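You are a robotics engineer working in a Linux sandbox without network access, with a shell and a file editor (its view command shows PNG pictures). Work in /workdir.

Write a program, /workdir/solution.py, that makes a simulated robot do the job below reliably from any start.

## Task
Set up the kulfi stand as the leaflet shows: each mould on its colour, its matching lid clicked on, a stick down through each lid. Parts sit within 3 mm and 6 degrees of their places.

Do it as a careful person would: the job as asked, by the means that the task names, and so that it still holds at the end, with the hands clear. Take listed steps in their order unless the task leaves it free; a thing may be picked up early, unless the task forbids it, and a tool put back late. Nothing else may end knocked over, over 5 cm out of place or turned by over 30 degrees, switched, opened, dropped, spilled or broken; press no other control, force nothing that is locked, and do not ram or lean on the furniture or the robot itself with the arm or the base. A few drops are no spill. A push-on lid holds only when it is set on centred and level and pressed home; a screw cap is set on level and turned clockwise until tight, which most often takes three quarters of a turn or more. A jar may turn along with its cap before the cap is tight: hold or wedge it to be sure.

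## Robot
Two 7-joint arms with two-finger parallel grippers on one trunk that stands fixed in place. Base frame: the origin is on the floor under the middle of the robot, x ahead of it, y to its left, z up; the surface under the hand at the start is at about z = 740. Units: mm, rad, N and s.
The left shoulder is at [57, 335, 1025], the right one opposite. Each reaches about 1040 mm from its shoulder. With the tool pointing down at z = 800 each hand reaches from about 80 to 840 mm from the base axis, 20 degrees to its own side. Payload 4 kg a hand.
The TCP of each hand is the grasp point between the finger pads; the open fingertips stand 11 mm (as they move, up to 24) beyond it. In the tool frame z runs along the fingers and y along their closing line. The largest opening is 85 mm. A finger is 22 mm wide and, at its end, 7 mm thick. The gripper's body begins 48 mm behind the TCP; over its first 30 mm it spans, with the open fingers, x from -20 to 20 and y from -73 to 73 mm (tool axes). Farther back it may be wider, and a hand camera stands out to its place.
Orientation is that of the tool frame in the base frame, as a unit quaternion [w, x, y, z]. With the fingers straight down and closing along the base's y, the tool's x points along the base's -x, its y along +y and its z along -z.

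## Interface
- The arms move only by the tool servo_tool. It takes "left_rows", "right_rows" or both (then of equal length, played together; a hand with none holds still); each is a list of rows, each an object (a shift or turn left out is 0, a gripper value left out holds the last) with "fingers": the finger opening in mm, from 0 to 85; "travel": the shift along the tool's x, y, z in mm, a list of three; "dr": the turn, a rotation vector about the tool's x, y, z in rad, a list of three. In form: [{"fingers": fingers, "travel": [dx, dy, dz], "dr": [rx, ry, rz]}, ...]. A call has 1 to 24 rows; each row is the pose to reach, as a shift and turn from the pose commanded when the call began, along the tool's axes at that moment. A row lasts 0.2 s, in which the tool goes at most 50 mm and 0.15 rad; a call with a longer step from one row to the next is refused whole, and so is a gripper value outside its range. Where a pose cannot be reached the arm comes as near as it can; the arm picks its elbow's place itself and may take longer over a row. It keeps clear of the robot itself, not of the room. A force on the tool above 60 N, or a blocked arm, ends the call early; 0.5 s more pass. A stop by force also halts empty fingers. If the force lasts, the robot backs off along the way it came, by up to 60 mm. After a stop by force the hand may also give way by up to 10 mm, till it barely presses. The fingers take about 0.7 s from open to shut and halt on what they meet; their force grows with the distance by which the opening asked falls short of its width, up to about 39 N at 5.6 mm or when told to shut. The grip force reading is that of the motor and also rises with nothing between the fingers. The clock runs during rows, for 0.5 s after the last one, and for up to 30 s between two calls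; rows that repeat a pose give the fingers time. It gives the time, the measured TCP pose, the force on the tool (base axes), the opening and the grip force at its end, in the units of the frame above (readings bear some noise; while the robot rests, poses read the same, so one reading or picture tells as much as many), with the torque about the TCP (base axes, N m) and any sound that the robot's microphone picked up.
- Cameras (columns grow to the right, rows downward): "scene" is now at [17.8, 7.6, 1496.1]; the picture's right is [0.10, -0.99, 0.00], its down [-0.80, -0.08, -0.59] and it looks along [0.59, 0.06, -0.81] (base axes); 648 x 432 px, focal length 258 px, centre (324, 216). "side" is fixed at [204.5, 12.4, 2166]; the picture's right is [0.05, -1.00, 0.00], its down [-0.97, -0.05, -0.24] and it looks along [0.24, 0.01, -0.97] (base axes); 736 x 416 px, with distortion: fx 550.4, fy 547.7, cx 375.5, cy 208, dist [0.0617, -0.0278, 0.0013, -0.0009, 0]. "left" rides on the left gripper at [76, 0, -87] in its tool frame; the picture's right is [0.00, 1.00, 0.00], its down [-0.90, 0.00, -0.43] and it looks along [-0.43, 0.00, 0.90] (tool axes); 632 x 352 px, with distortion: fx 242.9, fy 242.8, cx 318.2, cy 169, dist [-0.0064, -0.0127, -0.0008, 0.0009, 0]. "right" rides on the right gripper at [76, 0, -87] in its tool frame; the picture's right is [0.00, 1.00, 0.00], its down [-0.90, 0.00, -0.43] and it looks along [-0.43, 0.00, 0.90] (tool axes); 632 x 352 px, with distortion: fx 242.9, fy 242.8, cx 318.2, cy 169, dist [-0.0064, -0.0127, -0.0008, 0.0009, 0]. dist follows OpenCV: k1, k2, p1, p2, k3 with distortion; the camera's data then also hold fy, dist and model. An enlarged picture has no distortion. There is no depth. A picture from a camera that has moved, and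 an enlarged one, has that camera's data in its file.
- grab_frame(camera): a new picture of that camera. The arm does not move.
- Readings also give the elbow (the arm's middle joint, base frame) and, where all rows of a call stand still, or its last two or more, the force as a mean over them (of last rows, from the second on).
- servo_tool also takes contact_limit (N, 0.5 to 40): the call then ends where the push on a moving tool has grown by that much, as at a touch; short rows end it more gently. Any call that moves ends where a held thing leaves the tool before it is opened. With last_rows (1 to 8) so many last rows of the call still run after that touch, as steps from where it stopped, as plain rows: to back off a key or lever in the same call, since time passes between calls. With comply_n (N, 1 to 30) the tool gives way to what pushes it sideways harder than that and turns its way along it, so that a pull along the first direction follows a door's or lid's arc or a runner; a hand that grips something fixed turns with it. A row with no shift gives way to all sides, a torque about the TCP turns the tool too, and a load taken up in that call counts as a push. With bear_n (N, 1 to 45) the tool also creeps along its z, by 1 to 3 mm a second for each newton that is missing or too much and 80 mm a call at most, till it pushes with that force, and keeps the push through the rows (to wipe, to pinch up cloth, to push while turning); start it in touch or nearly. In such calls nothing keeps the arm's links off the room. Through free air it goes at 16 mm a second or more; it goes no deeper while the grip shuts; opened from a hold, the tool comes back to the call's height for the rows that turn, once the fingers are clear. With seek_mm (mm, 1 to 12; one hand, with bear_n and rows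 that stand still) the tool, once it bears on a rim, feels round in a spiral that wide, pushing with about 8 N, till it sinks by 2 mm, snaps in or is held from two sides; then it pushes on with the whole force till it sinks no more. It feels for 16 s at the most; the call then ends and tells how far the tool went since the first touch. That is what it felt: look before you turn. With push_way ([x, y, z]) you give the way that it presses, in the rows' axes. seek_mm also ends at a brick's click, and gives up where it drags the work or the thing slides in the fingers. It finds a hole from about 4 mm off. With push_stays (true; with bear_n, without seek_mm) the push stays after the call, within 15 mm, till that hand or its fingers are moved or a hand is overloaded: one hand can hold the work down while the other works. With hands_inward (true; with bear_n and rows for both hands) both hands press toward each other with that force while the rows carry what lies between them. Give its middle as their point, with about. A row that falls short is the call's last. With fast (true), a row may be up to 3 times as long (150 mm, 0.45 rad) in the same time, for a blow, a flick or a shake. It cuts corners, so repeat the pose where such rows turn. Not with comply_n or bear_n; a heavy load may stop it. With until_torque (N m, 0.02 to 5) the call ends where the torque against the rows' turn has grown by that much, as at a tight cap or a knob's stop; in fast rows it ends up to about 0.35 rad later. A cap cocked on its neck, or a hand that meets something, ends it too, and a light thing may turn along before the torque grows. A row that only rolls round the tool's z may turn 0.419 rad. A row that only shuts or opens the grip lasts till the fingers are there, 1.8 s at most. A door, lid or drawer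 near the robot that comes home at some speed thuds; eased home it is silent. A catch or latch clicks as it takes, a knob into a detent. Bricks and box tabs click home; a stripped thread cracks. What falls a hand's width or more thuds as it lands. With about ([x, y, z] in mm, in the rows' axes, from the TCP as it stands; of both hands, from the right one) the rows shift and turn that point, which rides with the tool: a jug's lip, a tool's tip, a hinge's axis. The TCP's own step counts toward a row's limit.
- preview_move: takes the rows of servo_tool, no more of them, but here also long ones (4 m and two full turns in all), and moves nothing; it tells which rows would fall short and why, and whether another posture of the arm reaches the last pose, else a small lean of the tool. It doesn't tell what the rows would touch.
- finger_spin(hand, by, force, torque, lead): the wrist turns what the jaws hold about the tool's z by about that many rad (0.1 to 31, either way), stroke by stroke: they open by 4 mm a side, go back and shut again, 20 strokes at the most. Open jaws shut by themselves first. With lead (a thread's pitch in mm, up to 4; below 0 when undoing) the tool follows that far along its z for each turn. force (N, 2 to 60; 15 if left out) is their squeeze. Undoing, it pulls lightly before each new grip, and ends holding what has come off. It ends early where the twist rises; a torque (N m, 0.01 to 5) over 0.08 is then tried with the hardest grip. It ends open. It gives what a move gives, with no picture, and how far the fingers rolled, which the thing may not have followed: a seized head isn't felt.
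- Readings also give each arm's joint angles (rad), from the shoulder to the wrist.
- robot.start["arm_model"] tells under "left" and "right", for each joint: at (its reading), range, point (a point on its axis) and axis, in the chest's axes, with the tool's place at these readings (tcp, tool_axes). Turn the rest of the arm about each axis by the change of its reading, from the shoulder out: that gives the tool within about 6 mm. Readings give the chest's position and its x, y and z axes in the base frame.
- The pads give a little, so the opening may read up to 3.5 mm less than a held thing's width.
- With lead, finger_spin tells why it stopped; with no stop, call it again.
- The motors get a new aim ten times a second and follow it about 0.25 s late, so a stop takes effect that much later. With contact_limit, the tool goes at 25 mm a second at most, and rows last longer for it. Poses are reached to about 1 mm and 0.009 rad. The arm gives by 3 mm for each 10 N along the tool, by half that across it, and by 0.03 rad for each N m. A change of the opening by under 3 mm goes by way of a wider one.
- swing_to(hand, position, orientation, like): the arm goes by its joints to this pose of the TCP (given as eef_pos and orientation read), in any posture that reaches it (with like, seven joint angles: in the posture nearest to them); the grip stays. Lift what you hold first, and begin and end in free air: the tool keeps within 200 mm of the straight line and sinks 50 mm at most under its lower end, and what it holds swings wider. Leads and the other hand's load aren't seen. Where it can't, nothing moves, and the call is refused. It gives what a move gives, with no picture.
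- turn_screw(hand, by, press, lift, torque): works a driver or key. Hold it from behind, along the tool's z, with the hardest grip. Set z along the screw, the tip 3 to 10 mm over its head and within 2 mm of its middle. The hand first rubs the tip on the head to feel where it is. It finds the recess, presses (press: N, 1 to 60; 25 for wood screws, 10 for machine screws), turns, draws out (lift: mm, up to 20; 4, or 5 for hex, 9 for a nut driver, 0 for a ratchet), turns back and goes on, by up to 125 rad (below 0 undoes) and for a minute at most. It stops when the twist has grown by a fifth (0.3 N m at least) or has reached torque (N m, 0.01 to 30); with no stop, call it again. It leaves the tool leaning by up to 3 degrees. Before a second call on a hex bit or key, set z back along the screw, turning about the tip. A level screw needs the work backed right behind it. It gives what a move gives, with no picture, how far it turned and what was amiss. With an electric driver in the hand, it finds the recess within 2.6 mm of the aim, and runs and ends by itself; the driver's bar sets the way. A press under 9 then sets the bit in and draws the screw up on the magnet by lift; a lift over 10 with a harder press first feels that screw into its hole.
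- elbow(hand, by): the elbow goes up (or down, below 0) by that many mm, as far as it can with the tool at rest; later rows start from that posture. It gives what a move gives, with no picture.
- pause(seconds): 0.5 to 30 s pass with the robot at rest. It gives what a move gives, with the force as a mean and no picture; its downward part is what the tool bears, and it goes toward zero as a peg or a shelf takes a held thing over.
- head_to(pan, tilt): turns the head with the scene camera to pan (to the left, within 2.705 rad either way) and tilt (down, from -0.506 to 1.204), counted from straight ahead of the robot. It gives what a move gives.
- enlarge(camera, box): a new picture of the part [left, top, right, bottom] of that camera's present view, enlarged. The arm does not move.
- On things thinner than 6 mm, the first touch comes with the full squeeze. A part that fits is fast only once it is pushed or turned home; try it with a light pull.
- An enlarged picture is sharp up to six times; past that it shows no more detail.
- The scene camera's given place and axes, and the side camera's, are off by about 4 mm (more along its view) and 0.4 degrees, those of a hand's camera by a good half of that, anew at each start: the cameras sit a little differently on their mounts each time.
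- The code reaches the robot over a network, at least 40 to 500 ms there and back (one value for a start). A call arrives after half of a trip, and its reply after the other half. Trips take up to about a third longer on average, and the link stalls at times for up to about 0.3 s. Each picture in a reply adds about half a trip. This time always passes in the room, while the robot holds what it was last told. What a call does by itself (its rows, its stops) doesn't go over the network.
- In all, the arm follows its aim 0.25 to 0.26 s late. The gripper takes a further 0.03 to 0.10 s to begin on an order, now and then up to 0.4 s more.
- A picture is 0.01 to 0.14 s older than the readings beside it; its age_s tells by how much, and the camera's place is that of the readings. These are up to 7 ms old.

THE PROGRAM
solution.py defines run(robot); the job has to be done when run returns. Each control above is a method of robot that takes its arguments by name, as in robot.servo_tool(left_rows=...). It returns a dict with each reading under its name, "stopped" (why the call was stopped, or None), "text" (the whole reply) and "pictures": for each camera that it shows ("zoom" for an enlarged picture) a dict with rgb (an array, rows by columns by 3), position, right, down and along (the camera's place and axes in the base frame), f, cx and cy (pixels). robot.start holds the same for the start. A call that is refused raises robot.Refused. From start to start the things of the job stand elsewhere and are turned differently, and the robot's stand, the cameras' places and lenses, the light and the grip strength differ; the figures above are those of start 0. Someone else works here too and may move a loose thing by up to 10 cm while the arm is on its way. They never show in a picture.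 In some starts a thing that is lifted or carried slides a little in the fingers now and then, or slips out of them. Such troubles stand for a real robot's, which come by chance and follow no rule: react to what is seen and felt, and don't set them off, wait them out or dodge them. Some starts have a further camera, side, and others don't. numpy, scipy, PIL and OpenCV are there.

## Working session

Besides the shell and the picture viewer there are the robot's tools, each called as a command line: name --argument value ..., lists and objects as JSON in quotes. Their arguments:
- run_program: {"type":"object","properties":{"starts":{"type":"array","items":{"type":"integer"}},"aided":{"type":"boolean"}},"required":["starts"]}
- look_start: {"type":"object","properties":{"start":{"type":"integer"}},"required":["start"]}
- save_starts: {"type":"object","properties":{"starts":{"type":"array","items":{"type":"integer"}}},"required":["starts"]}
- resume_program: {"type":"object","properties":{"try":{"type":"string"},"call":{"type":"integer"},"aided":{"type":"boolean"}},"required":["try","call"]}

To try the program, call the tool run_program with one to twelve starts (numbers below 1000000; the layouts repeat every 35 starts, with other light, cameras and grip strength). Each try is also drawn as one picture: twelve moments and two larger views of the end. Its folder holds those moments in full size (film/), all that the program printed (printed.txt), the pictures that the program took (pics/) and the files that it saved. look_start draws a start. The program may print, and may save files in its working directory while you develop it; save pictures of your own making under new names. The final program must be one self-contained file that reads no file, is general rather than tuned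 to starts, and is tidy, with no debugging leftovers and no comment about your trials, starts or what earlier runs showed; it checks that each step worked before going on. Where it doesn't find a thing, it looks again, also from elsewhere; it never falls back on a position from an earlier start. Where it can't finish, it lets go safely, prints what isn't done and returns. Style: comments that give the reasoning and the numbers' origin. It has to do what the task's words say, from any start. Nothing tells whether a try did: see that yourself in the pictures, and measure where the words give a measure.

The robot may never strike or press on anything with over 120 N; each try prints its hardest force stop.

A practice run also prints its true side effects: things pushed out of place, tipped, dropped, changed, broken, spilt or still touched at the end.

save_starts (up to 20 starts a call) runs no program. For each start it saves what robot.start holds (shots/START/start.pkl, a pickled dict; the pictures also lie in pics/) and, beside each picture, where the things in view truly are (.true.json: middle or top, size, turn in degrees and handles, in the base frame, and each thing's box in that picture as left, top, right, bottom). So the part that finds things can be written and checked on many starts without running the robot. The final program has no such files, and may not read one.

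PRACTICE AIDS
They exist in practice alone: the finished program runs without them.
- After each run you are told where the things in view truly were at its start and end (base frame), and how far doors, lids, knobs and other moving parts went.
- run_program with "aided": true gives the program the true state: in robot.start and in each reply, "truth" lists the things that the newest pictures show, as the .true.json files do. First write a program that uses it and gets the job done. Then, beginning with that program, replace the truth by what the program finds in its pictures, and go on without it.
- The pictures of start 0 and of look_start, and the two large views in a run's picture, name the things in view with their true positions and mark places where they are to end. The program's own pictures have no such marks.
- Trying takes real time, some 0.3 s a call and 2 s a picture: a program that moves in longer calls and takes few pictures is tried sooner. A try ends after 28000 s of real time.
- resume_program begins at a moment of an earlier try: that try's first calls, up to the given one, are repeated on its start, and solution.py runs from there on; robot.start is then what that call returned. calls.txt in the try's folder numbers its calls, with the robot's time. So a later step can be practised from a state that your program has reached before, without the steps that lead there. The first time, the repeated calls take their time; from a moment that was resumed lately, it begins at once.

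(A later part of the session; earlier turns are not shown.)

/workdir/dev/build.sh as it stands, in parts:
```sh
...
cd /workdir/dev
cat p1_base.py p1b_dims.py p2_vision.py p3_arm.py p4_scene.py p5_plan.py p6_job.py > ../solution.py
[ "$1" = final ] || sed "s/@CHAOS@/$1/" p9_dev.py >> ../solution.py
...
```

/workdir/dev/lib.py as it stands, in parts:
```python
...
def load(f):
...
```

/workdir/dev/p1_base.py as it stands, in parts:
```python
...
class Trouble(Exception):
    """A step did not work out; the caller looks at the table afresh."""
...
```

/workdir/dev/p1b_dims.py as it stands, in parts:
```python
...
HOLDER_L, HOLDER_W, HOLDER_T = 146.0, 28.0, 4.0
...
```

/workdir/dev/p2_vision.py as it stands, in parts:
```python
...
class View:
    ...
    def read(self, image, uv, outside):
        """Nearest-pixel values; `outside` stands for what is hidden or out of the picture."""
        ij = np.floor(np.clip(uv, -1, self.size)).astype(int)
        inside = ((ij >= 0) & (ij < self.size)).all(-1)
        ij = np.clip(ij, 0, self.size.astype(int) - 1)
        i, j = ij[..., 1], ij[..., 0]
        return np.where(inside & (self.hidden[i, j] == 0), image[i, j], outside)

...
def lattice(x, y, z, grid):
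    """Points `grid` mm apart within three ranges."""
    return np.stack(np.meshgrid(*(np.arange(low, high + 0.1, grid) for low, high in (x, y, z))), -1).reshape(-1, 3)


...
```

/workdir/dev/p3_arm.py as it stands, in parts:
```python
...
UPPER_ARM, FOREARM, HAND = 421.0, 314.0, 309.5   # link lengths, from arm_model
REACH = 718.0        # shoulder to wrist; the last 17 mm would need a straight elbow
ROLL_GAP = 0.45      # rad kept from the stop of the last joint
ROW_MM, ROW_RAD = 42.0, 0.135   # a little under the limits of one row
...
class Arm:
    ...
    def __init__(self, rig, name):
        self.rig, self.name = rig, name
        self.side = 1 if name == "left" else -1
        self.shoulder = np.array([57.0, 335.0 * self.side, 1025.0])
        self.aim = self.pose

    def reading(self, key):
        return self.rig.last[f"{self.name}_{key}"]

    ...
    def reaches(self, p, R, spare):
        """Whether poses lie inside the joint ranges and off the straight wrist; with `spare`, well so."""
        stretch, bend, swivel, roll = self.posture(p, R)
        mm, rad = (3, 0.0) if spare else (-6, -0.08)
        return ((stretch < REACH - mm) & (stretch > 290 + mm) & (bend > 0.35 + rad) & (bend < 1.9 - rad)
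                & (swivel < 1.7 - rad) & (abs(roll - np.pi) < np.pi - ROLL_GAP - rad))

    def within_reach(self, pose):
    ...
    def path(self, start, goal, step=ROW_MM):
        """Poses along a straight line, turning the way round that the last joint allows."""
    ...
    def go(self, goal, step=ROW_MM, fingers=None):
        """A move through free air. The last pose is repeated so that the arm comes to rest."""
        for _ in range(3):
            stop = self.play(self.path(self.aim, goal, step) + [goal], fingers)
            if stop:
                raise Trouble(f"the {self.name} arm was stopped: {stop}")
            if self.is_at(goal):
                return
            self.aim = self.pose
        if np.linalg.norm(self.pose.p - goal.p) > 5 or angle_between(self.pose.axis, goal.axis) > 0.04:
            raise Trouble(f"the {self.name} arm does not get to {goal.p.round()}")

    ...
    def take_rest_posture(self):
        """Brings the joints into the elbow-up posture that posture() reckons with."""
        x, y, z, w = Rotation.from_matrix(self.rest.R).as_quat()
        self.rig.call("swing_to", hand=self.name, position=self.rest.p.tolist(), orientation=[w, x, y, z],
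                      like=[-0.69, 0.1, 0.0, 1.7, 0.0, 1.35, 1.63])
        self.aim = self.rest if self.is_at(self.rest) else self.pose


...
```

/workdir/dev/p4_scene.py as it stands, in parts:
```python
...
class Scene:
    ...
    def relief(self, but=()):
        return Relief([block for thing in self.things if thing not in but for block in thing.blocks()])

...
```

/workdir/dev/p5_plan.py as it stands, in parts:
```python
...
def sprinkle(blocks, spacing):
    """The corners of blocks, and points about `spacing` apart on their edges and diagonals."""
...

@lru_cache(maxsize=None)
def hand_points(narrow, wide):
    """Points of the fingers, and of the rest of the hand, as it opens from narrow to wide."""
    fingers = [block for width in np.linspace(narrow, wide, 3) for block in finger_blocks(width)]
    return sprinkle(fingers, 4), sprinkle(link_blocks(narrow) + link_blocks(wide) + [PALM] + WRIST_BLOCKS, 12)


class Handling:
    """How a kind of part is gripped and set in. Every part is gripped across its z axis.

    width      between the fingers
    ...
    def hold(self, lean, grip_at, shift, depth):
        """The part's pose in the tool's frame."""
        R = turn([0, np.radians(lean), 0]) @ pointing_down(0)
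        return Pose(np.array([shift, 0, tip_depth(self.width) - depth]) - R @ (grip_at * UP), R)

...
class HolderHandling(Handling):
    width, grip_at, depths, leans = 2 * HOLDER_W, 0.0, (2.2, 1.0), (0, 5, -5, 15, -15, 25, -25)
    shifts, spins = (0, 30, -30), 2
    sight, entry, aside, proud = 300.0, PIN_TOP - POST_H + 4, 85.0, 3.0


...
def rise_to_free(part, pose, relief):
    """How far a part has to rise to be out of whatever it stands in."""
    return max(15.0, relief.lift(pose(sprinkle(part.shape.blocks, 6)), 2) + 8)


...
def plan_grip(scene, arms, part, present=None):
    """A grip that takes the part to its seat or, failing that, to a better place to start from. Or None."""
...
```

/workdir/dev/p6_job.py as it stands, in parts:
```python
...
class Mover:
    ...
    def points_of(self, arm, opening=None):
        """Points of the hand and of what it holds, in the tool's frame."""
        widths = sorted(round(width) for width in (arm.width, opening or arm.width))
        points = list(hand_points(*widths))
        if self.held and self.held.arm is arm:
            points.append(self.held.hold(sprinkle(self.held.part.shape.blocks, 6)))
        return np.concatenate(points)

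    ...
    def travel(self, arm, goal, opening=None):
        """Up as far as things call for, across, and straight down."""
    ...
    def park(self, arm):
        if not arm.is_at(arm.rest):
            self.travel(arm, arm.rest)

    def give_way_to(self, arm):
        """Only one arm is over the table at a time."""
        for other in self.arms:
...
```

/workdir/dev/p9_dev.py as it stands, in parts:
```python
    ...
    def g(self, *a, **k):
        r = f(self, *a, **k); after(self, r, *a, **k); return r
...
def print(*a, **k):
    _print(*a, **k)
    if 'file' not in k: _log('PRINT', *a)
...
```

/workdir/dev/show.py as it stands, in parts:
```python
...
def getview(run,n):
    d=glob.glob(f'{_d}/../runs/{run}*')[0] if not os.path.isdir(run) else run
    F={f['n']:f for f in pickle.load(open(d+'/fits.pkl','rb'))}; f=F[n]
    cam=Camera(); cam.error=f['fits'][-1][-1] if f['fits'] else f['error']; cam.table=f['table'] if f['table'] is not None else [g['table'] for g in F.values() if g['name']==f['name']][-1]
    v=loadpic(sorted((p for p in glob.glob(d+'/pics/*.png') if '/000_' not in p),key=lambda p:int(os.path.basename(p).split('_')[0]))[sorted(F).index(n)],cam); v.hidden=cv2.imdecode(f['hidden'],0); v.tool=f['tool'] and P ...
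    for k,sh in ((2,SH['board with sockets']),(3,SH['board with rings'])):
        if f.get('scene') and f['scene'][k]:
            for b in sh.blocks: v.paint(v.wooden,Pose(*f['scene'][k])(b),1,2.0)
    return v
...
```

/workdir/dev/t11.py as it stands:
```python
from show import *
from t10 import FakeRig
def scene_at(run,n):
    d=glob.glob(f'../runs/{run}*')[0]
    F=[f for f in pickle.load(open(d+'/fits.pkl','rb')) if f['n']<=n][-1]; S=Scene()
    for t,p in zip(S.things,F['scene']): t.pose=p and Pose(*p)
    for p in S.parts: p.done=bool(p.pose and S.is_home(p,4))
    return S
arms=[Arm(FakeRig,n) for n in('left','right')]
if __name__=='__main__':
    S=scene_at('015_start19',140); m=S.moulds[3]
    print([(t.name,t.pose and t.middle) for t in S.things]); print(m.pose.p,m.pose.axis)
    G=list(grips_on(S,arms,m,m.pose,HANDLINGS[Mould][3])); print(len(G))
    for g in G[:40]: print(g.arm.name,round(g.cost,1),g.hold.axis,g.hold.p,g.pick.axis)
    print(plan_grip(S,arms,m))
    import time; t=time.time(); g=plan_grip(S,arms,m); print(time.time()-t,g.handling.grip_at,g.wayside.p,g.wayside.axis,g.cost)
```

run_program --starts '[1,2,3,4,13,19]' --aided true

```text
start 1: the program ran to its end; ended at 883 s after 516 calls; force stops 0; side effects: none; picture: runs/016_start1/film.png
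truly, at the start (base frame, mm): kulfi stand middle [575.0, 0.0, 775.0], turned -90.0 degrees; white mould holder middle [605.0, 323.0, 754.0], turned 15.0 degrees; orange kulfi mould middle [471.0, -94.0, 782.0], turned 48.0 degrees; bamboo stick middle [519.0, 201.0, 817.0], turned -75.0 degrees; green kulfi mould middle [432.0, -321.0, 782.0], turned -48.0 degrees; bamboo stick middle [592.0, 220.0, 817.0], turned -75.0 degrees; pink kulfi mould middle [669.0, 81.0, 782.0], turned 6.0 degrees; bamboo stick middle [666.0, 239.0, 817.0], turned -76.0 degrees; blue kulfi mould middle [708.0, -82.0, 783.0], turned -107.0 degrees; bamboo stick middle [739.0, 258.0, 817.0], turned -75.0 degrees; orange mould lid middle [555.0, -418.0, 750.0], turned 121.0 degrees; green mould lid middle [727.0, -272.0, 760.0], turned -19.0 degrees; pink mould lid middle [815.0, -331.0, 750.0], turned 35.0 degrees; blue mould lid middle [654.0, -348.0, 760.0], turned 16.0 degrees; kulfi parts board middle [616.0, 280.0, 759.0], turned -75.0 degrees; kulfi parts board middle [615.0, -270.0, 749.0], turned -78.0 degrees
truly, at the end (base frame, mm): kulfi stand middle [575.0, 0.0, 775.0], turned -90.0 degrees; white mould holder middle [575.0, 0.0, 801.0], turned 90.0 degrees; orange kulfi mould middle [574.0, 92.0, 793.0], turned 43.0 degrees; bamboo stick middle [574.0, 91.0, 822.0], turned -127.0 degrees; green kulfi mould middle [575.0, 31.0, 793.0], turned -131.0 degrees; bamboo stick middle [574.0, 32.0, 823.0], turned -76.0 degrees; pink kulfi mould middle [574.0, -32.0, 793.0], turned 52.0 degrees; bamboo stick middle [575.0, -32.0, 822.0], turned -128.0 degrees; blue kulfi mould middle [573.0, -92.0, 793.0], turned -73.0 degrees; bamboo stick middle [573.0, -92.0, 822.0], turned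 -138.0 degrees; orange mould lid middle [574.0, 92.0, 838.0], turned 118.0 degrees; green mould lid middle [575.0, 31.0, 838.0], turned -18.0 degrees; pink mould lid middle [574.0, -32.0, 838.0], turned 108.0 degrees; blue mould lid middle [573.0, -92.0, 838.0], turned -19.0 degrees
The green mould has been moved.
The kulfi stand is set up.
calls 516 pics 107 real 612 cpu 44

start 2: the program ran to its end; ended at 260 s after 149 calls; force stops 0; side effects: none; picture: runs/016_start2/film.png
truly, at the start (base frame, mm): kulfi stand middle [452.0, 26.0, 775.0], turned -20.0 degrees; white mould holder middle [600.0, 315.0, 754.0], turned 14.0 degrees; orange kulfi mould middle [395.0, -368.0, 782.0], turned 63.0 degrees; bamboo stick middle [514.0, 193.0, 817.0], turned -76.0 degrees; green kulfi mould middle [396.0, -285.0, 782.0], turned -37.0 degrees; bamboo stick middle [587.0, 212.0, 817.0], turned -76.0 degrees; pink kulfi mould middle [661.0, -385.0, 782.0], turned 88.0 degrees; bamboo stick middle [661.0, 231.0, 817.0], turned -76.0 degrees; blue kulfi mould middle [673.0, -97.0, 783.0], turned 27.0 degrees; bamboo stick middle [734.0, 250.0, 817.0], turned -75.0 degrees; orange mould lid middle [402.0, -137.0, 750.0], turned -77.0 degrees; green mould lid middle [543.0, -167.0, 756.0], turned 60.0 degrees; pink mould lid middle [819.0, -300.0, 750.0], turned -99.0 degrees; blue mould lid middle [498.0, -434.0, 750.0], turned -2.0 degrees; kulfi parts board middle [593.0, -273.0, 749.0], turned -82.0 degrees; kulfi parts board middle [611.0, 272.0, 759.0], turned -75.0 degrees
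truly, at the end (base frame, mm): kulfi stand middle [452.0, 26.0, 775.0], turned -20.0 degrees; white mould holder middle [545.0, 177.0, 754.0], turned -30.0 degrees; orange kulfi mould middle [395.0, -368.0, 782.0], turned 63.0 degrees; bamboo stick middle [512.0, 193.0, 818.0], turned -52.0 degrees; green kulfi mould middle [396.0, -285.0, 782.0], turned -37.0 degrees; bamboo stick middle [588.0, 213.0, 817.0], turned -72.0 degrees; pink kulfi mould middle [661.0, -385.0, 782.0], turned 88.0 degrees; bamboo stick middle [661.0, 232.0, 817.0], turned -77.0 degrees; blue kulfi mould middle [673.0, -97.0, 783.0], turned 27.0 degrees; bamboo stick middle [735.0, 251.0, 817.0], turned -75.0 degrees; orange mould lid middle [402.0, -137.0, 750.0], turned -77.0 degrees; green mould lid middle [543.0, -167.0, 756.0], turned 60.0 degrees; pink mould lid middle [819.0, -300.0, 750.0], turned -99.0 degrees; blue mould lid middle [498.0, -434.0, 750.0], turned -2.0 degrees
The left arm was stopped: stopped in row 6 (left hand): the held thing left the tool; the commanded pose is now the measured one.
There is no way to grip the holder.
There is no way to grip the holder.
There is no way to grip the holder.
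There is no way to grip the holder.
There is no way to grip the holder.
There is no way to grip the holder.
There is no way to grip the holder.
There is no way to grip the holder.
Not done: holder, orange mould, green mould, pink mould, blue mould, orange lid, green lid, pink lid, blue lid, stick for the orange mould, stick for the green mould, stick for the pink mould, stick for the blue mould.
calls 149 pics 71 real 212 cpu 50

start 3: the program ran to its end; ended at 629 s after 420 calls; force stops 0; side effects: none; picture: runs/016_start3/film.png
truly, at the start (base frame, mm): kulfi stand middle [575.0, 50.0, 775.0], turned -90.0 degrees; white mould holder middle [603.0, 369.0, 754.0], turned 13.0 degrees; orange kulfi mould middle [523.0, -182.0, 792.0], turned 168.0 degrees; bamboo stick middle [513.0, 249.0, 817.0], turned -77.0 degrees; green kulfi mould middle [431.0, -48.0, 782.0], turned 152.0 degrees; bamboo stick middle [587.0, 266.0, 817.0], turned -77.0 degrees; pink kulfi mould middle [672.0, 64.0, 782.0], turned 77.0 degrees; bamboo stick middle [661.0, 283.0, 817.0], turned -77.0 degrees; blue kulfi mould middle [581.0, -384.0, 782.0], turned -46.0 degrees; bamboo stick middle [735.0, 299.0, 817.0], turned -77.0 degrees; orange mould lid middle [777.0, -242.0, 758.0], turned 58.0 degrees; green mould lid middle [653.0, -101.0, 755.0], turned 90.0 degrees; pink mould lid middle [487.0, -336.0, 760.0], turned 141.0 degrees; blue mould lid middle [714.0, -334.0, 750.0], turned -29.0 degrees; kulfi parts board middle [603.0, -239.0, 749.0], turned -72.0 degrees; kulfi parts board middle [613.0, 325.0, 759.0], turned -77.0 degrees
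truly, at the end (base frame, mm): kulfi stand middle [575.0, 50.0, 775.0], turned -90.0 degrees; white mould holder middle [575.0, 50.0, 801.0], turned 90.0 degrees; orange kulfi mould middle [575.0, 143.0, 793.0], turned 159.0 degrees; bamboo stick middle [575.0, 144.0, 822.0], turned -77.0 degrees; green kulfi mould middle [575.0, 80.0, 793.0], turned 147.0 degrees; bamboo stick middle [574.0, 81.0, 822.0], turned -141.0 degrees; pink kulfi mould middle [575.0, 19.0, 793.0], turned 18.0 degrees; bamboo stick middle [574.0, 19.0, 823.0], turned -76.0 degrees; blue kulfi mould middle [575.0, -43.0, 793.0], turned -4.0 degrees; bamboo stick middle [575.0, -43.0, 822.0], turned -43.0 degrees; orange mould lid middle [575.0, 143.0, 838.0], turned 100.0 degrees; green mould lid middle [575.0, 80.0, 838.0], turned 20.0 degrees; pink mould lid middle [574.0, 19.0, 838.0], turned 129.0 degrees; blue mould lid middle [575.0, -43.0, 838.0], turned -30.0 degrees
The blue mould has been moved.
The kulfi stand is set up.
calls 420 pics 107 real 509 cpu 65

start 4: the program ran to its end; ended at 413 s after 273 calls; force stops 0; side effects: none; picture: runs/016_start4/film.png
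truly, at the start (base frame, mm): kulfi stand middle [575.0, 50.0, 775.0], turned -90.0 degrees; white mould holder middle [605.0, 376.0, 754.0], turned 14.0 degrees; orange kulfi mould middle [669.0, 58.0, 782.0], turned -142.0 degrees; bamboo stick middle [518.0, 254.0, 817.0], turned -76.0 degrees; green kulfi mould middle [405.0, -40.0, 782.0], turned -107.0 degrees; bamboo stick middle [591.0, 273.0, 817.0], turned -76.0 degrees; pink kulfi mould middle [535.0, -190.0, 792.0], turned 125.0 degrees; bamboo stick middle [665.0, 291.0, 817.0], turned -76.0 degrees; blue kulfi mould middle [411.0, -202.0, 757.0], turned 105.0 degrees; bamboo stick middle [739.0, 309.0, 817.0], turned -76.0 degrees; orange mould lid middle [568.0, -294.0, 760.0], turned -159.0 degrees; green mould lid middle [726.0, -386.0, 750.0], turned -138.0 degrees; pink mould lid middle [478.0, -338.0, 760.0], turned 29.0 degrees; blue mould lid middle [683.0, -50.0, 750.0], turned 3.0 degrees; kulfi parts board middle [616.0, 332.0, 759.0], turned -76.0 degrees; kulfi parts board middle [618.0, -255.0, 749.0], turned -82.0 degrees
truly, at the end (base frame, mm): kulfi stand middle [575.0, 50.0, 775.0], turned -90.0 degrees; white mould holder middle [575.0, 51.0, 801.0], turned 90.0 degrees; orange kulfi mould middle [574.0, 144.0, 793.0], turned 175.0 degrees; bamboo stick middle [518.0, 254.0, 817.0], turned -76.0 degrees; green kulfi mould middle [576.0, 81.0, 794.0], turned -106.0 degrees; bamboo stick middle [591.0, 273.0, 817.0], turned -76.0 degrees; pink kulfi mould middle [575.0, 19.0, 793.0], turned 80.0 degrees; bamboo stick middle [665.0, 291.0, 817.0], turned -76.0 degrees; blue kulfi mould middle [411.0, -202.0, 757.0], turned 105.0 degrees; bamboo stick middle [739.0, 309.0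, 817.0], turned -76.0 degrees; orange mould lid middle [568.0, -294.0, 760.0], turned -159.0 degrees; green mould lid middle [726.0, -386.0, 750.0], turned -138.0 degrees; pink mould lid middle [478.0, -338.0, 760.0], turned 29.0 degrees; blue mould lid middle [683.0, -50.0, 750.0], turned 3.0 degrees
The left arm does not get to [ 368. -206.  819.].
The left arm does not get to [ 321. -205.  898.].
The left arm does not get to [ 320. -204.  898.].
The left arm does not get to [ 320. -204.  898.].
The left arm does not get to [ 320. -204.  898.].
The left arm does not get to [ 320. -204.  898.].
The left arm does not get to [ 368. -206.  817.].
The left arm does not get to [ 368. -206.  816.].
The left arm does not get to [ 368. -206.  816.].
Not done: blue mould, orange lid, green lid, pink lid, blue lid, stick for the orange mould, stick for the green mould, stick for the pink mould, stick for the blue mould.
calls 273 pics 84 real 311 cpu 50

start 13: the program ran to its end; ended at 643 s after 472 calls; force stops 0; side effects: none; picture: runs/016_start13/film.png
truly, at the start (base frame, mm): kulfi stand middle [625.0, 100.0, 775.0], turned -90.0 degrees; white mould holder middle [664.0, 419.0, 754.0], turned 11.0 degrees; orange kulfi mould middle [576.0, -349.0, 782.0], turned -107.0 degrees; bamboo stick middle [571.0, 302.0, 817.0], turned -79.0 degrees; green kulfi mould middle [456.0, -33.0, 782.0], turned 17.0 degrees; bamboo stick middle [645.0, 316.0, 817.0], turned -79.0 degrees; pink kulfi mould middle [487.0, -112.0, 757.0], turned -156.0 degrees; bamboo stick middle [720.0, 331.0, 817.0], turned -79.0 degrees; blue kulfi mould middle [757.0, 67.0, 782.0], turned -157.0 degrees; bamboo stick middle [794.0, 345.0, 817.0], turned -79.0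 degrees; orange mould lid middle [732.0, -90.0, 760.0], turned -56.0 degrees; green mould lid middle [815.0, -218.0, 760.0], turned 140.0 degrees; pink mould lid middle [729.0, -331.0, 750.0], turned -83.0 degrees; blue mould lid middle [504.0, -240.0, 758.0], turned -22.0 degrees; kulfi parts board middle [673.0, 375.0, 759.0], turned -79.0 degrees; kulfi parts board middle [663.0, -201.0, 749.0], turned -74.0 degrees
truly, at the end (base frame, mm): kulfi stand middle [625.0, 100.0, 775.0], turned -90.0 degrees; white mould holder middle [625.0, 100.0, 801.0], turned 90.0 degrees; orange kulfi mould middle [623.0, 193.0, 793.0], turned 162.0 degrees; bamboo stick middle [623.0, 193.0, 823.0], turned -145.0 degrees; green kulfi mould middle [625.0, 131.0, 793.0], turned 14.0 degrees; bamboo stick middle [625.0, 130.0, 823.0], turned -78.0 degrees; pink kulfi mould middle [624.0, 69.0, 793.0], turned -152.0 degrees; bamboo stick middle [623.0, 68.0, 822.0], turned -146.0 degrees; blue kulfi mould middle [624.0, 8.0, 793.0], turned 155.0 degrees; bamboo stick middle [625.0, 8.0, 822.0], turned -145.0 degrees; orange mould lid middle [623.0, 193.0, 838.0], turned -66.0 degrees; green mould lid middle [625.0, 131.0, 838.0], turned -167.0 degrees; pink mould lid middle [624.0, 69.0, 838.0], turned -113.0 degrees; blue mould lid middle [624.0, 8.0, 838.0], turned -120.0 degrees
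The kulfi stand is set up.
calls 472 pics 100 real 544 cpu 66

start 19: the program ran to its end; ended at 581 s after 425 calls; force stops 0; side effects: none; picture: runs/016_start19/film.png
truly, at the start (base frame, mm): kulfi stand middle [575.0, 0.0, 775.0], turned -90.0 degrees; white mould holder middle [605.0, 314.0, 754.0], turned 12.0 degrees; orange kulfi mould middle [654.0, -270.0, 792.0], turned 46.0 degrees; bamboo stick middle [514.0, 196.0, 817.0], turned -78.0 degrees; green kulfi mould middle [465.0, -12.0, 782.0], turned 6.0 degrees; bamboo stick middle [588.0, 211.0, 817.0], turned -78.0 degrees; pink kulfi mould middle [575.0, -334.0, 792.0], turned 55.0 degrees; bamboo stick middle [662.0, 227.0, 817.0], turned -78.0 degrees; blue kulfi mould middle [655.0, -124.0, 757.0], turned -178.0 degrees; bamboo stick middle [736.0, 243.0, 817.0], turned -78.0 degrees; orange mould lid middle [445.0, -154.0, 750.0], turned 124.0 degrees; green mould lid middle [800.0, -353.0, 750.0], turned 57.0 degrees; pink mould lid middle [482.0, -380.0, 758.0], turned 6.0 degrees; blue mould lid middle [430.0, -294.0, 750.0], turned 40.0 degrees; kulfi parts board middle [614.0, 270.0, 759.0], turned -78.0 degrees; kulfi parts board middle [617.0, -274.0, 749.0], turned -78.0 degrees
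truly, at the end (base frame, mm): kulfi stand middle [575.0, 0.0, 775.0], turned -90.0 degrees; white mould holder middle [575.0, 0.0, 801.0], turned -90.0 degrees; orange kulfi mould middle [575.0, 94.0, 793.0], turned 91.0 degrees; bamboo stick middle [575.0, 94.0, 822.0], turned -130.0 degrees; green kulfi mould middle [574.0, 31.0, 793.0], turned 8.0 degrees; bamboo stick middle [574.0, 31.0, 822.0], turned -77.0 degrees; pink kulfi mould middle [575.0, -31.0, 793.0], turned 33.0 degrees; bamboo stick middle [574.0, -31.0, 822.0], turned -139.0 degrees; blue kulfi mould middle [574.0, -93.0, 793.0], turned -108.0 degrees; bamboo stick middle [574.0, -92.0, 822.0], turned -139.0 degrees; orange mould lid middle [575.0, 94.0, 838.0], turned 90.0 degrees; green mould lid middle [574.0, 31.0, 838.0], turned 11.0 degrees; pink mould lid middle [575.0, -31.0, 838.0], turned 74.0 degrees; blue mould lid middle [574.0, -93.0, 838.0], turned 88.0 degrees
The kulfi stand is set up.
calls 425 pics 103 real 479 cpu 49
```

```bash
cd /workdir; cat > dev/lg.sh <<'E'
#!/bin/sh
# lg.sh run pattern before after width
grep -v "     fit\| press \[" /workdir/runs/$1/log.txt | cut -c1-${5:-170} | grep -B${3:-3} -A${4:-6} -m${6:-1} "$2"
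E
chmod +x dev/lg.sh; dev/lg.sh 016_start2 "left the tool" 8 8; echo; dev/lg.sh 016_start4 "does not get" 8 10 230; echo; grep -B4 -A2 "has been moved" runs/016_start1/log.txt runs/016_start3/log.txt -h| cut -c1-170; cd dev; python3 show.py 016_start2:$(grep -m2 "fit .* holder" <(sed -n '/FOUND/,$p' ../runs/016_start2/log.txt) | head -1 | awk '{print $4}')
```

```text
[36 t75] CALIB left [451.7  25.5 750.7] -20.40 [ 0.8 -1.2  4.4  0.1 -0.  -0.1]
[36 t75] SURVEY 4 missing [] [('stand', 452, 26, 751, 0), ('leaflet', 777, 8, 740, 0), ('board wit', 612, 271, 750, 0), ('board wit', 591, -272, 750, 0), ('holder', 600, 
[39 t80]   seen holder [599.4 314.7 752.9] tilt 0  ERR [-0.6 -0.3 -1.1] tilt 0
[43 t86]   last look [-0.   0.2  0. ]
[45 t89]   settle err [ 0.2 -0.3  0.2] [-0.1  0.  -0. ]
[46 t90]   sink to 772.1 at 771.4 touched False F [0.2 0.4 0.1]
[47 t92]   grip 0 -> 56.1 F [-0.4  0.6 -0.7]
[49 t95] FETCHED holder left lean -0 cost 1.1 [ 0.3  0.  18.5] 
[52 t100]   !! servo_tool stopped in row 6 (left hand): the held thing left the tool; the commanded pose is now the measured one None [504.7 183.2 926.8] [ 330.1 -560.3 1
[52 t100] PRINT The left arm was stopped: stopped in row 6 (left hand): the held thing left the tool; the commanded pose is now the measured one.
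[59 t106] SURVEY 56 missing [] [('stand', 452, 26, 751, 0), ('leaflet', 777, 8, 740, 0), ('board wit', 611, 271, 750, 0), ('board wit', 591, -271, 750, 0), ('holder', 545
[64 t123] FOUND holder [544.1 176.3 752.8] tilt 0  ERR [-0.9 -0.7 -1.2] tilt 0
[67 t131]   seen holder [544.2 176.2 753. ] tilt 0  ERR [-0.8 -0.8 -1. ] tilt 0
[67 t131] PRINT There is no way to grip the holder.
[73 t138] SURVEY 70 missing [] [('stand', 452, 26, 751, 0), ('leaflet', 777, 8, 740, 0), ('board wit', 611, 271, 750, 0), ('board wit', 591, -272, 750, 0), ('holder', 545
[77 t147]   seen holder [543.9 176.1 753.2] tilt 0  ERR [-1.1 -0.9 -0.8] tilt 0
[77 t147] PRINT There is no way to grip the holder.

[63 t101]   settle err [0.5 0.  0.8] [0.3 0.2 0. ]
[64 t103]   sink to 817.7 at 819.8 touched True F [ 0.9 -0.2 -0.1]
[65 t105]   grip 66.0 -> 66.3 F [ 0.1 -0.6 -0.6]
[69 t108] JUDGED 1 holder True [ 1.4  0.6 -0.9] tilt 0.2  ERR [ 0.6  0.4 -0.9] tilt 0
[74 t118]   seen blue mould [ 412.3 -201.3  756. ] tilt 82  ERR [ 1.3  0.7 -1. ] tilt 83
[75 t120]    short [-40.2   0.5  -2.2] [-6.9 -3.2 -0.1] rows 3 post 563 1.26 1.25 5.72 [1.62, 1.117, 0.054, 1.435, 1.215, 1.22, -2.574]
[76 t121]    short [-40.2   0.5  -2.2] [-6.8 -3.2 -0.2] rows 3 post 563 1.26 1.25 5.72 [1.62, 1.117, 0.054, 1.435, 1.215, 1.22, -2.574]
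[77 t122]    short [-40.2   0.5  -2.2] [-6.8 -3.2 -0.2] rows 3 post 563 1.26 1.25 5.72 [1.62, 1.117, 0.054, 1.435, 1.215, 1.22, -2.574]
[77 t122] PRINT The left arm does not get to [ 368. -206.  819.].
[85 t133] SURVEY 82 missing [] [('stand', 575, 51, 751, 0), ('leaflet', 779, 68, 740, 0), ('board wit', 613, 334, 750, 0), ('board wit', 616, -255, 750, 0), ('orange mo', 668, 59, 782, 2), ('green mou', 404, -39, 782, 1), ('pink m
[86 t141]    short [ -0.1 101.8  22.7] [ 6.8  8.9 -4.1] rows 20 post 458 1.13 1.18 5.53 [-1.567, -0.693, -3.049, 1.841, 1.176, 1.056, -2.361]
[87 t142]    short [  0.1 102.   22.9] [ 6.8  9.  -4.2] rows 4 post 457 1.13 1.18 5.53 [-1.567, -0.691, -3.049, 1.843, 1.178, 1.052, -2.361]
[88 t143]    short [  0.1 102.   22.9] [ 6.8  9.  -4.2] rows 4 post 457 1.13 1.18 5.53 [-1.567, -0.689, -3.049, 1.843, 1.178, 1.052, -2.361]
[88 t143] PRINT The left arm does not get to [ 321. -205.  898.].
[95 t150] SURVEY 92 missing [] [('stand', 575, 51, 751, 0), ('leaflet', 779, 68, 740, 0), ('board wit', 613, 334, 750, 0), ('board wit', 617, -255, 750, 0), ('orange mo', 668, 59, 782, 2), ('green mou', 404, -39, 782, 1), ('pink m
[96 t158]    short [ 4.3 94.6 19.1] [ 6.5  8.7 -3.7] rows 20 post 465 1.14 1.18 5.54 [-1.574, -0.714, -3.049, 1.817, 1.18, 1.059, -2.367]
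[97 t158]    short [ 4.3 94.8 19. ] [ 6.5  8.7 -3.9] rows 4 post 463 1.13 1.18 5.54 [-1.574, -0.712, -3.049, 1.82, 1.183, 1.054, -2.368]
[98 t159]    short [ 4.3 94.8 19.1] [ 6.5  8.7 -3.9] rows 4 post 463 1.13 1.18 5.54 [-1.574, -0.712, -3.049, 1.82, 1.183, 1.054, -2.368]
[98 t159] PRINT The left arm does not get to [ 320. -204.  898.].

[103 t191] JUDGED 1 orange mould True [1.3 0.6 0.6] tilt 0.3  ERR [-0.1  0.3  0.8] tilt 0
[109 t202]     fit 109 green mould [ 431.9 -320.5  782.3] d [ 1.1 -0.4 -0.2] tilt 0.3 sup 0.98 fill 0.99 n 163
[109 t202]   seen green mould [ 431.9 -320.5  782.3] tilt 0  ERR [-0.1  0.5  0.3] tilt 0
[114 t210]     fit 114 green mould [ 431.8 -320.6  782.3] d [-0.1 -0.1  0. ] tilt 0.3 sup 0.01 fill 0.12 n 162
[114 t210] PRINT The green mould has been moved.
[123 t220] SURVEY 120 missing [] [('stand', 574, 1, 751, 0), ('leaflet', 780, 17, 740, 0), ('board wit', 613, 280, 750, 0), ('board wit', 612, -270, 750, 0), ('green mou'
[130 t240]     fit 126 green mould [ 373.1 -270.9  756.3] d [ 4.8 -2.3  1.3] tilt 81.7 sup 0.98 fill 1.00 n 266
--
[59 t104]     fit 58 pink lid [ 488.  -335.3  755.5] d [ 1.8  0.8 -0.4] tilt 0.3 sup 0.92 fill 1.00 n 91
[59 t104]     fit 58 pink lid [ 488.1 -335.5  755.8] d [ 0.2 -0.1 -0.2] tilt 0.6 sup 0.92 fill 1.00 n 91
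[59 t104]   seen blue mould [ 582.1 -384.1  782.3] tilt 0  ERR [ 1.1 -0.1  0.3] tilt 0
[62 t107]     fit 62 blue mould [ 582.1 -384.1  782.3] d [0. 0. 0.] tilt 0.2 sup 0.00 fill 0.00 n 162
[62 t107] PRINT The blue mould has been moved.
[69 t114] SURVEY 66 missing [] [('stand', 575, 50, 751, 0), ('leaflet', 770, 56, 740, 0), ('board wit', 613, 325, 750, 0), ('board wit', 601, -239, 750, 0), ('orange mo',
[74 t127]     fit 71 blue mould [ 546.  -455.9  756.7] d [-0.6  3.7  1.7] tilt 81.6 sup 0.99 fill 1.00 n 268
```

View /workdir/runs/016_start2/film.png

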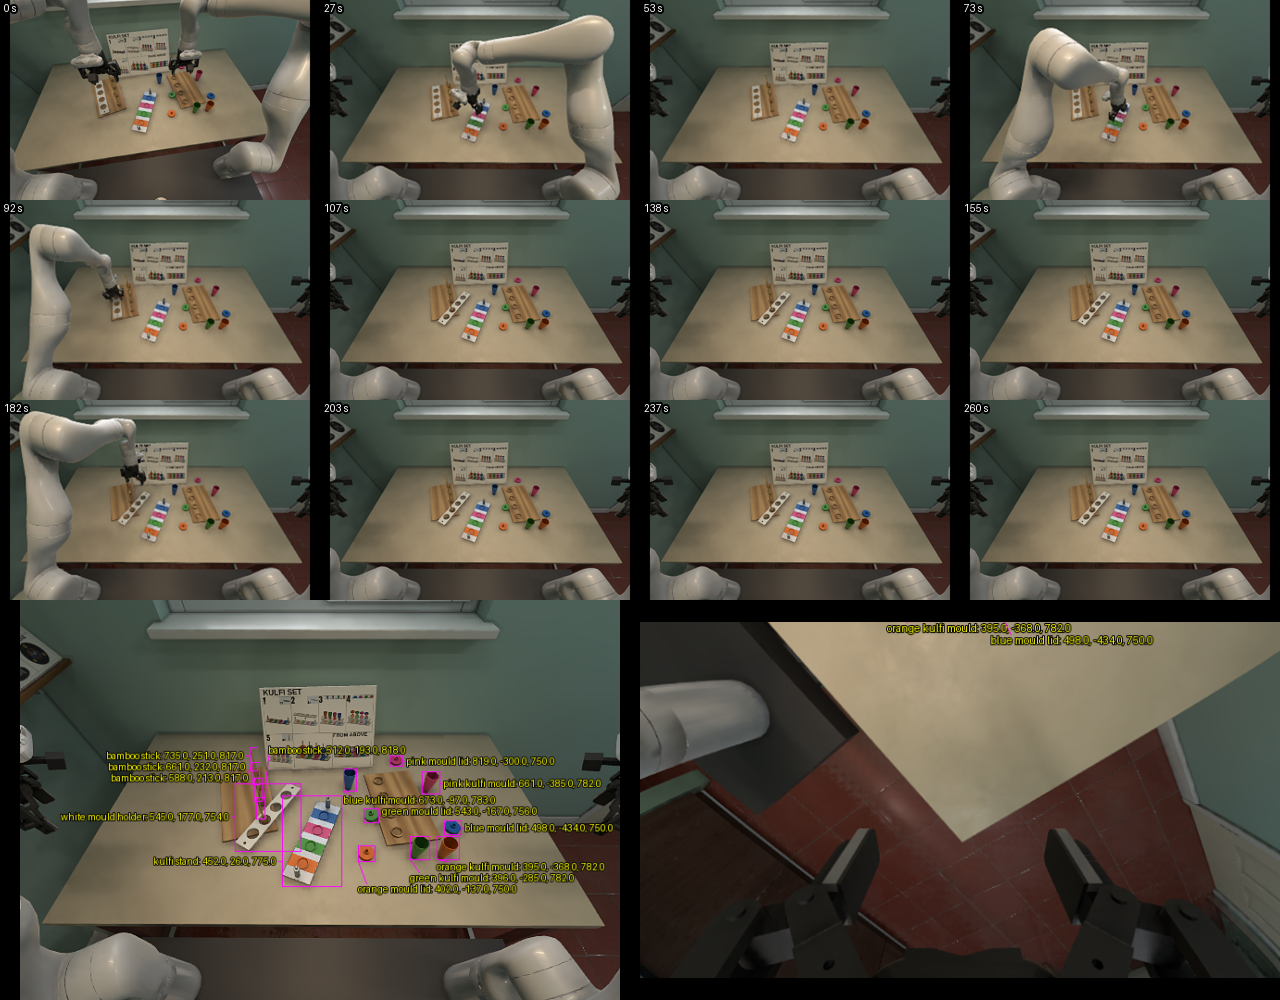

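```bash
cd /workdir/dev; sed -n 108,116p ../runs/016_start1/calls.txt | cut -c1-260; sed -n 58,64p ../runs/016_start3/calls.txt | cut -c1-260; python3 show.py 016_start1:108,114 016_start3:58,62; python3 - <<'E'
import pickle
for r,ns in (('016_start1',(108,109,114,120,126)),('016_start3',(58,59,62,66,71))):
  for f in pickle.load(open(f'../runs/{r}/fits.pkl','rb')):
    if f['n'] in ns:
        T=f['truth']; T=T.get('things',[]) if isinstance(T,dict) else T
        print(r,f['n'],f['tool'] and f['tool'][0],[(t['centre'],t['tilt'],t['yaw']) for t in T if ('green kulfi' if '1' in r[-1] else 'blue kulfi') in t['name']])
E
```

```text
108 203.0 s grab_frame
109 203.8 s enlarge
110 205.5 s servo_tool
111 206.8 s servo_tool
112 208.2 s servo_tool
113 209.5 s servo_tool
114 210.0 s enlarge
115 212.2 s pause
116 213.7 s servo_tool
58 104.6 s grab_frame
59 104.9 s enlarge
60 106.3 s servo_tool
61 107.4 s servo_tool
62 107.5 s enlarge
63 109.3 s pause
64 110.4 s servo_tool
016_start1 108 [ 444.4 -327.1  891. ] [([432.0, -321.0, 782.0], 0, -48.0)]
016_start1 109 [ 444.4 -327.1  891. ] [([432.0, -321.0, 782.0], 0, -48.0)]
016_start1 114 [ 431.5 -320.7  852. ] [([373.0, -271.0, 758.0], 82, -90.0)]
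016_start1 120 None [([373.0, -271.0, 758.0], 82, -90.0)]
016_start1 126 [ 353.3 -208.6  990.7] [([373.0, -271.0, 758.0], 82, -90.0)]
016_start3 58 [ 592.  -392.6  890.5] [([581.0, -384.0, 782.0], 0, -46.0)]
016_start3 59 [ 592.  -392.6  890.5] [([581.0, -384.0, 782.0], 0, -46.0)]
016_start3 62 [ 580.9 -385.1  853.5] [([546.0, -456.0, 758.0], 82, -27.0)]
016_start3 66 None [([546.0, -456.0, 758.0], 82, -27.0)]
016_start3 71 [ 554.2 -388.8  991.3] [([546.0, -456.0, 758.0], 82, -27.0)]Traceback (most recent call last):
  File "/workdir/dev/show.py", line 20, in <module>
    v=getview(run,int(n)); best={}
  File "/workdir/dev/show.py", line 6, in getview
    F={f['n']:f for f in pickle.load(open(d+'/fits.pkl','rb'))}; f=F[n]
                                                                   ~^^^
KeyError: 108
```

View /tmp/a.png

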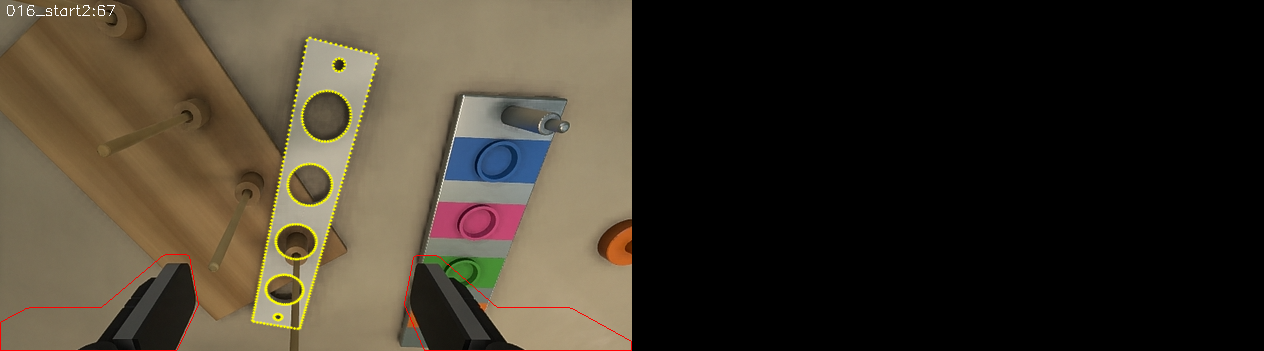

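```bash
cd /workdir/dev; sed -i "s|    d=glob.glob(f'{_d}/../runs/{run}\*')\[0\] if not os.path.isdir(run) else run|    d=f'{_d}/../runs/{run}'|" show.py; sed -i "s|d=glob.glob(f'../runs/{run}\*')\[0\]|d=f'../runs/{run}'|" t11.py; python3 - <<'E'
import pickle,numpy as np
s=pickle.load(open('../shots/0/start.pkl','rb'))
for side in('left','right'):
    m=s['arm_model'][side]
    for k,v in (m.items() if isinstance(m,dict) else enumerate(m)):
        if isinstance(v,list) and isinstance(v[0],dict):
            for j in v: print(j)
        else: print(k,v)
E
grep -h "short" ../runs/016_start*/log.txt | cut -c1-200 | awk 'NR%3==1' | head -20
```

```text
at [-0.54803, 0.6367, -0.99414, 1.431, 0.53477, 1.36014, 2.67594]
range [[-3.05433, 3.05433], [-2.19911, 2.19911], [-3.05433, 3.05433], [0.03491, 2.53073], [-3.05433, 3.05433], [-2.04204, 2.04204], [-3.05433, 3.05433]]
point [[60.0, 330.0, -128.4], [57.2, 334.6, 0.0], [160.6, 405.2, 169.2], [265.6, 465.2, 341.5], [445.8, 368.5, 301.1], [538.3, 321.8, 278.9], [538.2, 321.6, 111.5]]
axis [[0.0, 0.0, -1.0], [-0.5211, 0.8535, 0.0], [0.5075, 0.3098, 0.804], [0.2911, 0.8166, -0.4984], [0.8738, -0.4391, -0.209], [0.449, 0.8935, -0.0001], [0.0, -0.0001, -1.0]]
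slides [False, False, False, False, False, False, False]
tcp [538.2, 321.6, -30.6]
tool_axes [[-1.0, 0.0, 0.0], [0.0, 1.0, -0.0001], [0.0, -0.0001, -1.0]]
at [-0.23824, 0.54751, -0.83619, 1.50011, 0.41521, 1.27898, 2.49652]
range [[-3.05433, 3.05433], [-2.19911, 2.19911], [-3.05433, 3.05433], [0.03491, 2.53073], [-3.05433, 3.05433], [-2.04204, 2.04204], [-3.05433, 3.05433]]
point [[60.0, -330.0, -128.4], [58.7, -335.2, 0.0], [163.6, -367.3, 179.6], [267.1, -388.0, 361.7], [423.7, -262.9, 304.2], [504.7, -201.7, 273.8], [504.6, -201.6, 106.3]]
axis [[0.0, 0.0, 1.0], [0.236, 0.9718, 0.0], [-0.5058, 0.1228, -0.8539], [-0.4576, 0.8009, 0.3863], [-0.7652, -0.5759, 0.2877], [-0.6013, 0.799, 0.0], [-0.0001, 0.0, 1.0]]
slides [False, False, False, False, False, False, False]
tcp [504.6, -201.6, -35.7]
tool_axes [[-1.0, -0.0001, -0.0001], [-0.0001, 1.0, 0.0], [0.0001, 0.0, -1.0]]
[317 t556]    short [ 6.8 -3.6  0.8] [ 0.2 -0.1 -0.1] rows 14 post 680 1.38 0.00 1.16 [0.831, 0.958, 0.225, 0.833, -0.188, 1.363, -1.887]
[77 t122]    short [-40.2   0.5  -2.2] [-6.8 -3.2 -0.2] rows 3 post 563 1.26 1.25 5.72 [1.62, 1.117, 0.054, 1.435, 1.215, 1.22, -2.574]
[88 t143]    short [  0.1 102.   22.9] [ 6.8  9.  -4.2] rows 4 post 457 1.13 1.18 5.53 [-1.567, -0.689, -3.049, 1.843, 1.178, 1.052, -2.361]
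[98 t159]    short [ 4.3 94.8 19.1] [ 6.5  8.7 -3.9] rows 4 post 463 1.13 1.18 5.54 [-1.574, -0.712, -3.049, 1.82, 1.183, 1.054, -2.368]
[107 t174]    short [  2.1 102.2  19.4] [ 6.8  9.1 -4. ] rows 4 post 457 1.13 1.18 5.54 [-1.564, -0.698, -3.037, 1.843, 1.175, 1.042, -2.365]
[118 t192]    short [ 0.7 98.7 20.9] [ 6.6  8.8 -3.6] rows 4 post 461 1.14 1.17 5.54 [-1.573, -0.703, -3.056, 1.827, 1.175, 1.063, -2.37]
[128 t209]    short [-1.9 99.8 21.8] [ 6.8  9.1 -4. ] rows 4 post 460 1.14 1.17 5.53 [-1.571, -0.696, -3.06, 1.834, 1.176, 1.063, -2.367]
[230 t351]    short [-34.8   1.1  -0.4] [-2.1  1.4 -0.5] rows 2 post 566 1.27 1.26 5.72 [1.609, 1.129, 0.044, 1.422, 1.229, 1.241, -2.58]
[246 t374]    short [-31.5   1.1   0.6] [-2.   1.  -0.8] rows 2 post 565 1.27 1.27 5.72 [1.611, 1.129, 0.056, 1.428, 1.232, 1.232, -2.574]
[264 t400]    short [-34.8   1.1  -0.4] [-2.7  1.3 -0.4] rows 2 post 566 1.27 1.26 5.72 [1.614, 1.131, 0.052, 1.422, 1.223, 1.236, -2.58]
```

```bash
cd /workdir/dev; cat > ed.py <<'E'
def sub(f,a,b,n=1):
    s=open(f).read(); assert s.count(a)>=1,(f,a); assert n==0 or s.count(a)==n,(f,a,s.count(a)); open(f,'w').write(s.replace(a,b))
def between(f,a,b,new):
    s=open(f).read(); i=s.index(a); j=s.index(b,i) if b else len(s); open(f,'w').write(s[:i]+new+s[j:])
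B,D,V,A,S,P,J='p1_base.py p1b_dims.py p2_vision.py p3_arm.py p4_scene.py p5_plan.py p6_job.py'.split()
E
python3 - <<'E'
from ed import *
sub(A,'''ROLL_GAP = 0.45 ''','''TRUNK_GAP = 190.0    # the arm keeps clear of the robot's neck: its least distance from the base's axis
ROLL_GAP = 0.45 ''')
sub(A,'''        self.aim = self.pose

    def reading''','''        self.aim = self.pose
        self.missed = []   # poses that it turned out not to reach

    def reading''')
sub(A,'''        return ((stretch < REACH - mm) & (stretch > 290 + mm) & (bend > 0.35 + rad) & (bend < 1.9 - rad)
                & (swivel < 1.7 - rad) & (abs(roll - np.pi) < np.pi - ROLL_GAP - rad))
''','''        fine = ((stretch < REACH - mm) & (stretch > 290 + mm) & (bend > 0.35 + rad) & (bend < 1.9 - rad)
                & (swivel < 1.7 - rad) & (abs(roll - np.pi) < np.pi - ROLL_GAP - rad))
        shoulder, span = self.shoulder[:2], (p - HAND * R[..., 2] - self.shoulder)[..., :2]
        nearest = shoulder + span * np.clip(-span @ shoulder / (span ** 2).sum(-1), 0, 1)[..., None]
        fine &= np.linalg.norm(nearest, axis=-1) > TRUNK_GAP + mm
        for pose in self.missed:
            fine &= (np.linalg.norm(p - pose.p, axis=-1) > 100) | (abs(R - pose.R).max((-1, -2)) > 0.2)
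        return fine
''')
sub(A,'''            raise Trouble(f"the {self.name} arm does not get to''','''            self.missed.append(goal)
            raise Trouble(f"the {self.name} arm does not get to''')
sub(J,'''            self.travel(arm, arm.rest)
''','''            self.travel(arm, arm.rest)
            if abs(arm.reading("joint angles")[2]) > 1.5:   # the shoulder has flipped over its top
                arm.take_rest_posture()
''')
sub(P,"shifts, spins = (0, 30, -30), 2","shifts, spins = (0, 30, -30, 62, -62, 95, -95), 2")
sub(P,'''@lru_cache(maxsize=None)
def hand_points''','''@lru_cache(maxsize=None)
def bulk(shape):
    """Points all over a part. The holder's cover its holes too, which may have fallen over something."""
    if isinstance(shape, Holder):
        return lattice((-HOLDER_L, HOLDER_L), (-HOLDER_W, HOLDER_W), (-HOLDER_T, HOLDER_T), HOLDER_T)
    return sprinkle(shape.blocks, 6)


@lru_cache(maxsize=None)
def hand_points''')
sub(P,"sprinkle(part.shape.blocks, 6)","bulk(part.shape)",0)
sub(J,"sprinkle(self.held.part.shape.blocks, 6)","bulk(self.held.part.shape)")
E
cat > /tmp/c3.py <<'E'
import sys,os; sys.path.insert(0,'/workdir/dev'); os.chdir('/workdir/dev')
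from t11 import *
import time
for run,n,k in (('016_start2',70,0),('016_start4',82,4)):
    S=scene_at(run,n); m=S.parts[k]; t=time.time(); g=plan_grip(S,arms,m); print(m.name,m.pose.axis,time.time()-t, g and (g.arm.name,g.cost,g.hold.p,g.pick.axis,g.wayside and (g.wayside.p,g.wayside.axis), rise_to_free(m,m.pose,S.relief([m]))))
E
python3 /tmp/c3.py; ./build.sh "stick:0.3,lid:0.25,mould:0.2,holder:0.3"
```

```text
holder [0. 0. 1.] 0.22730636596679688 ('left', np.float64(4.210216820970475), array([-62.  ,   0.  ,  19.16]), array([-0., -0., -1.]), None, 143.9341002376866)
blue mould [-0.99 -0.1   0.13] 0.27221107482910156 ('right', np.float64(4.535139157575697), array([72.14,  0.  , 47.23]), array([ 0.33, -0.22, -0.92]), None, 19.358354645186864)
2220 ../solution.py
```

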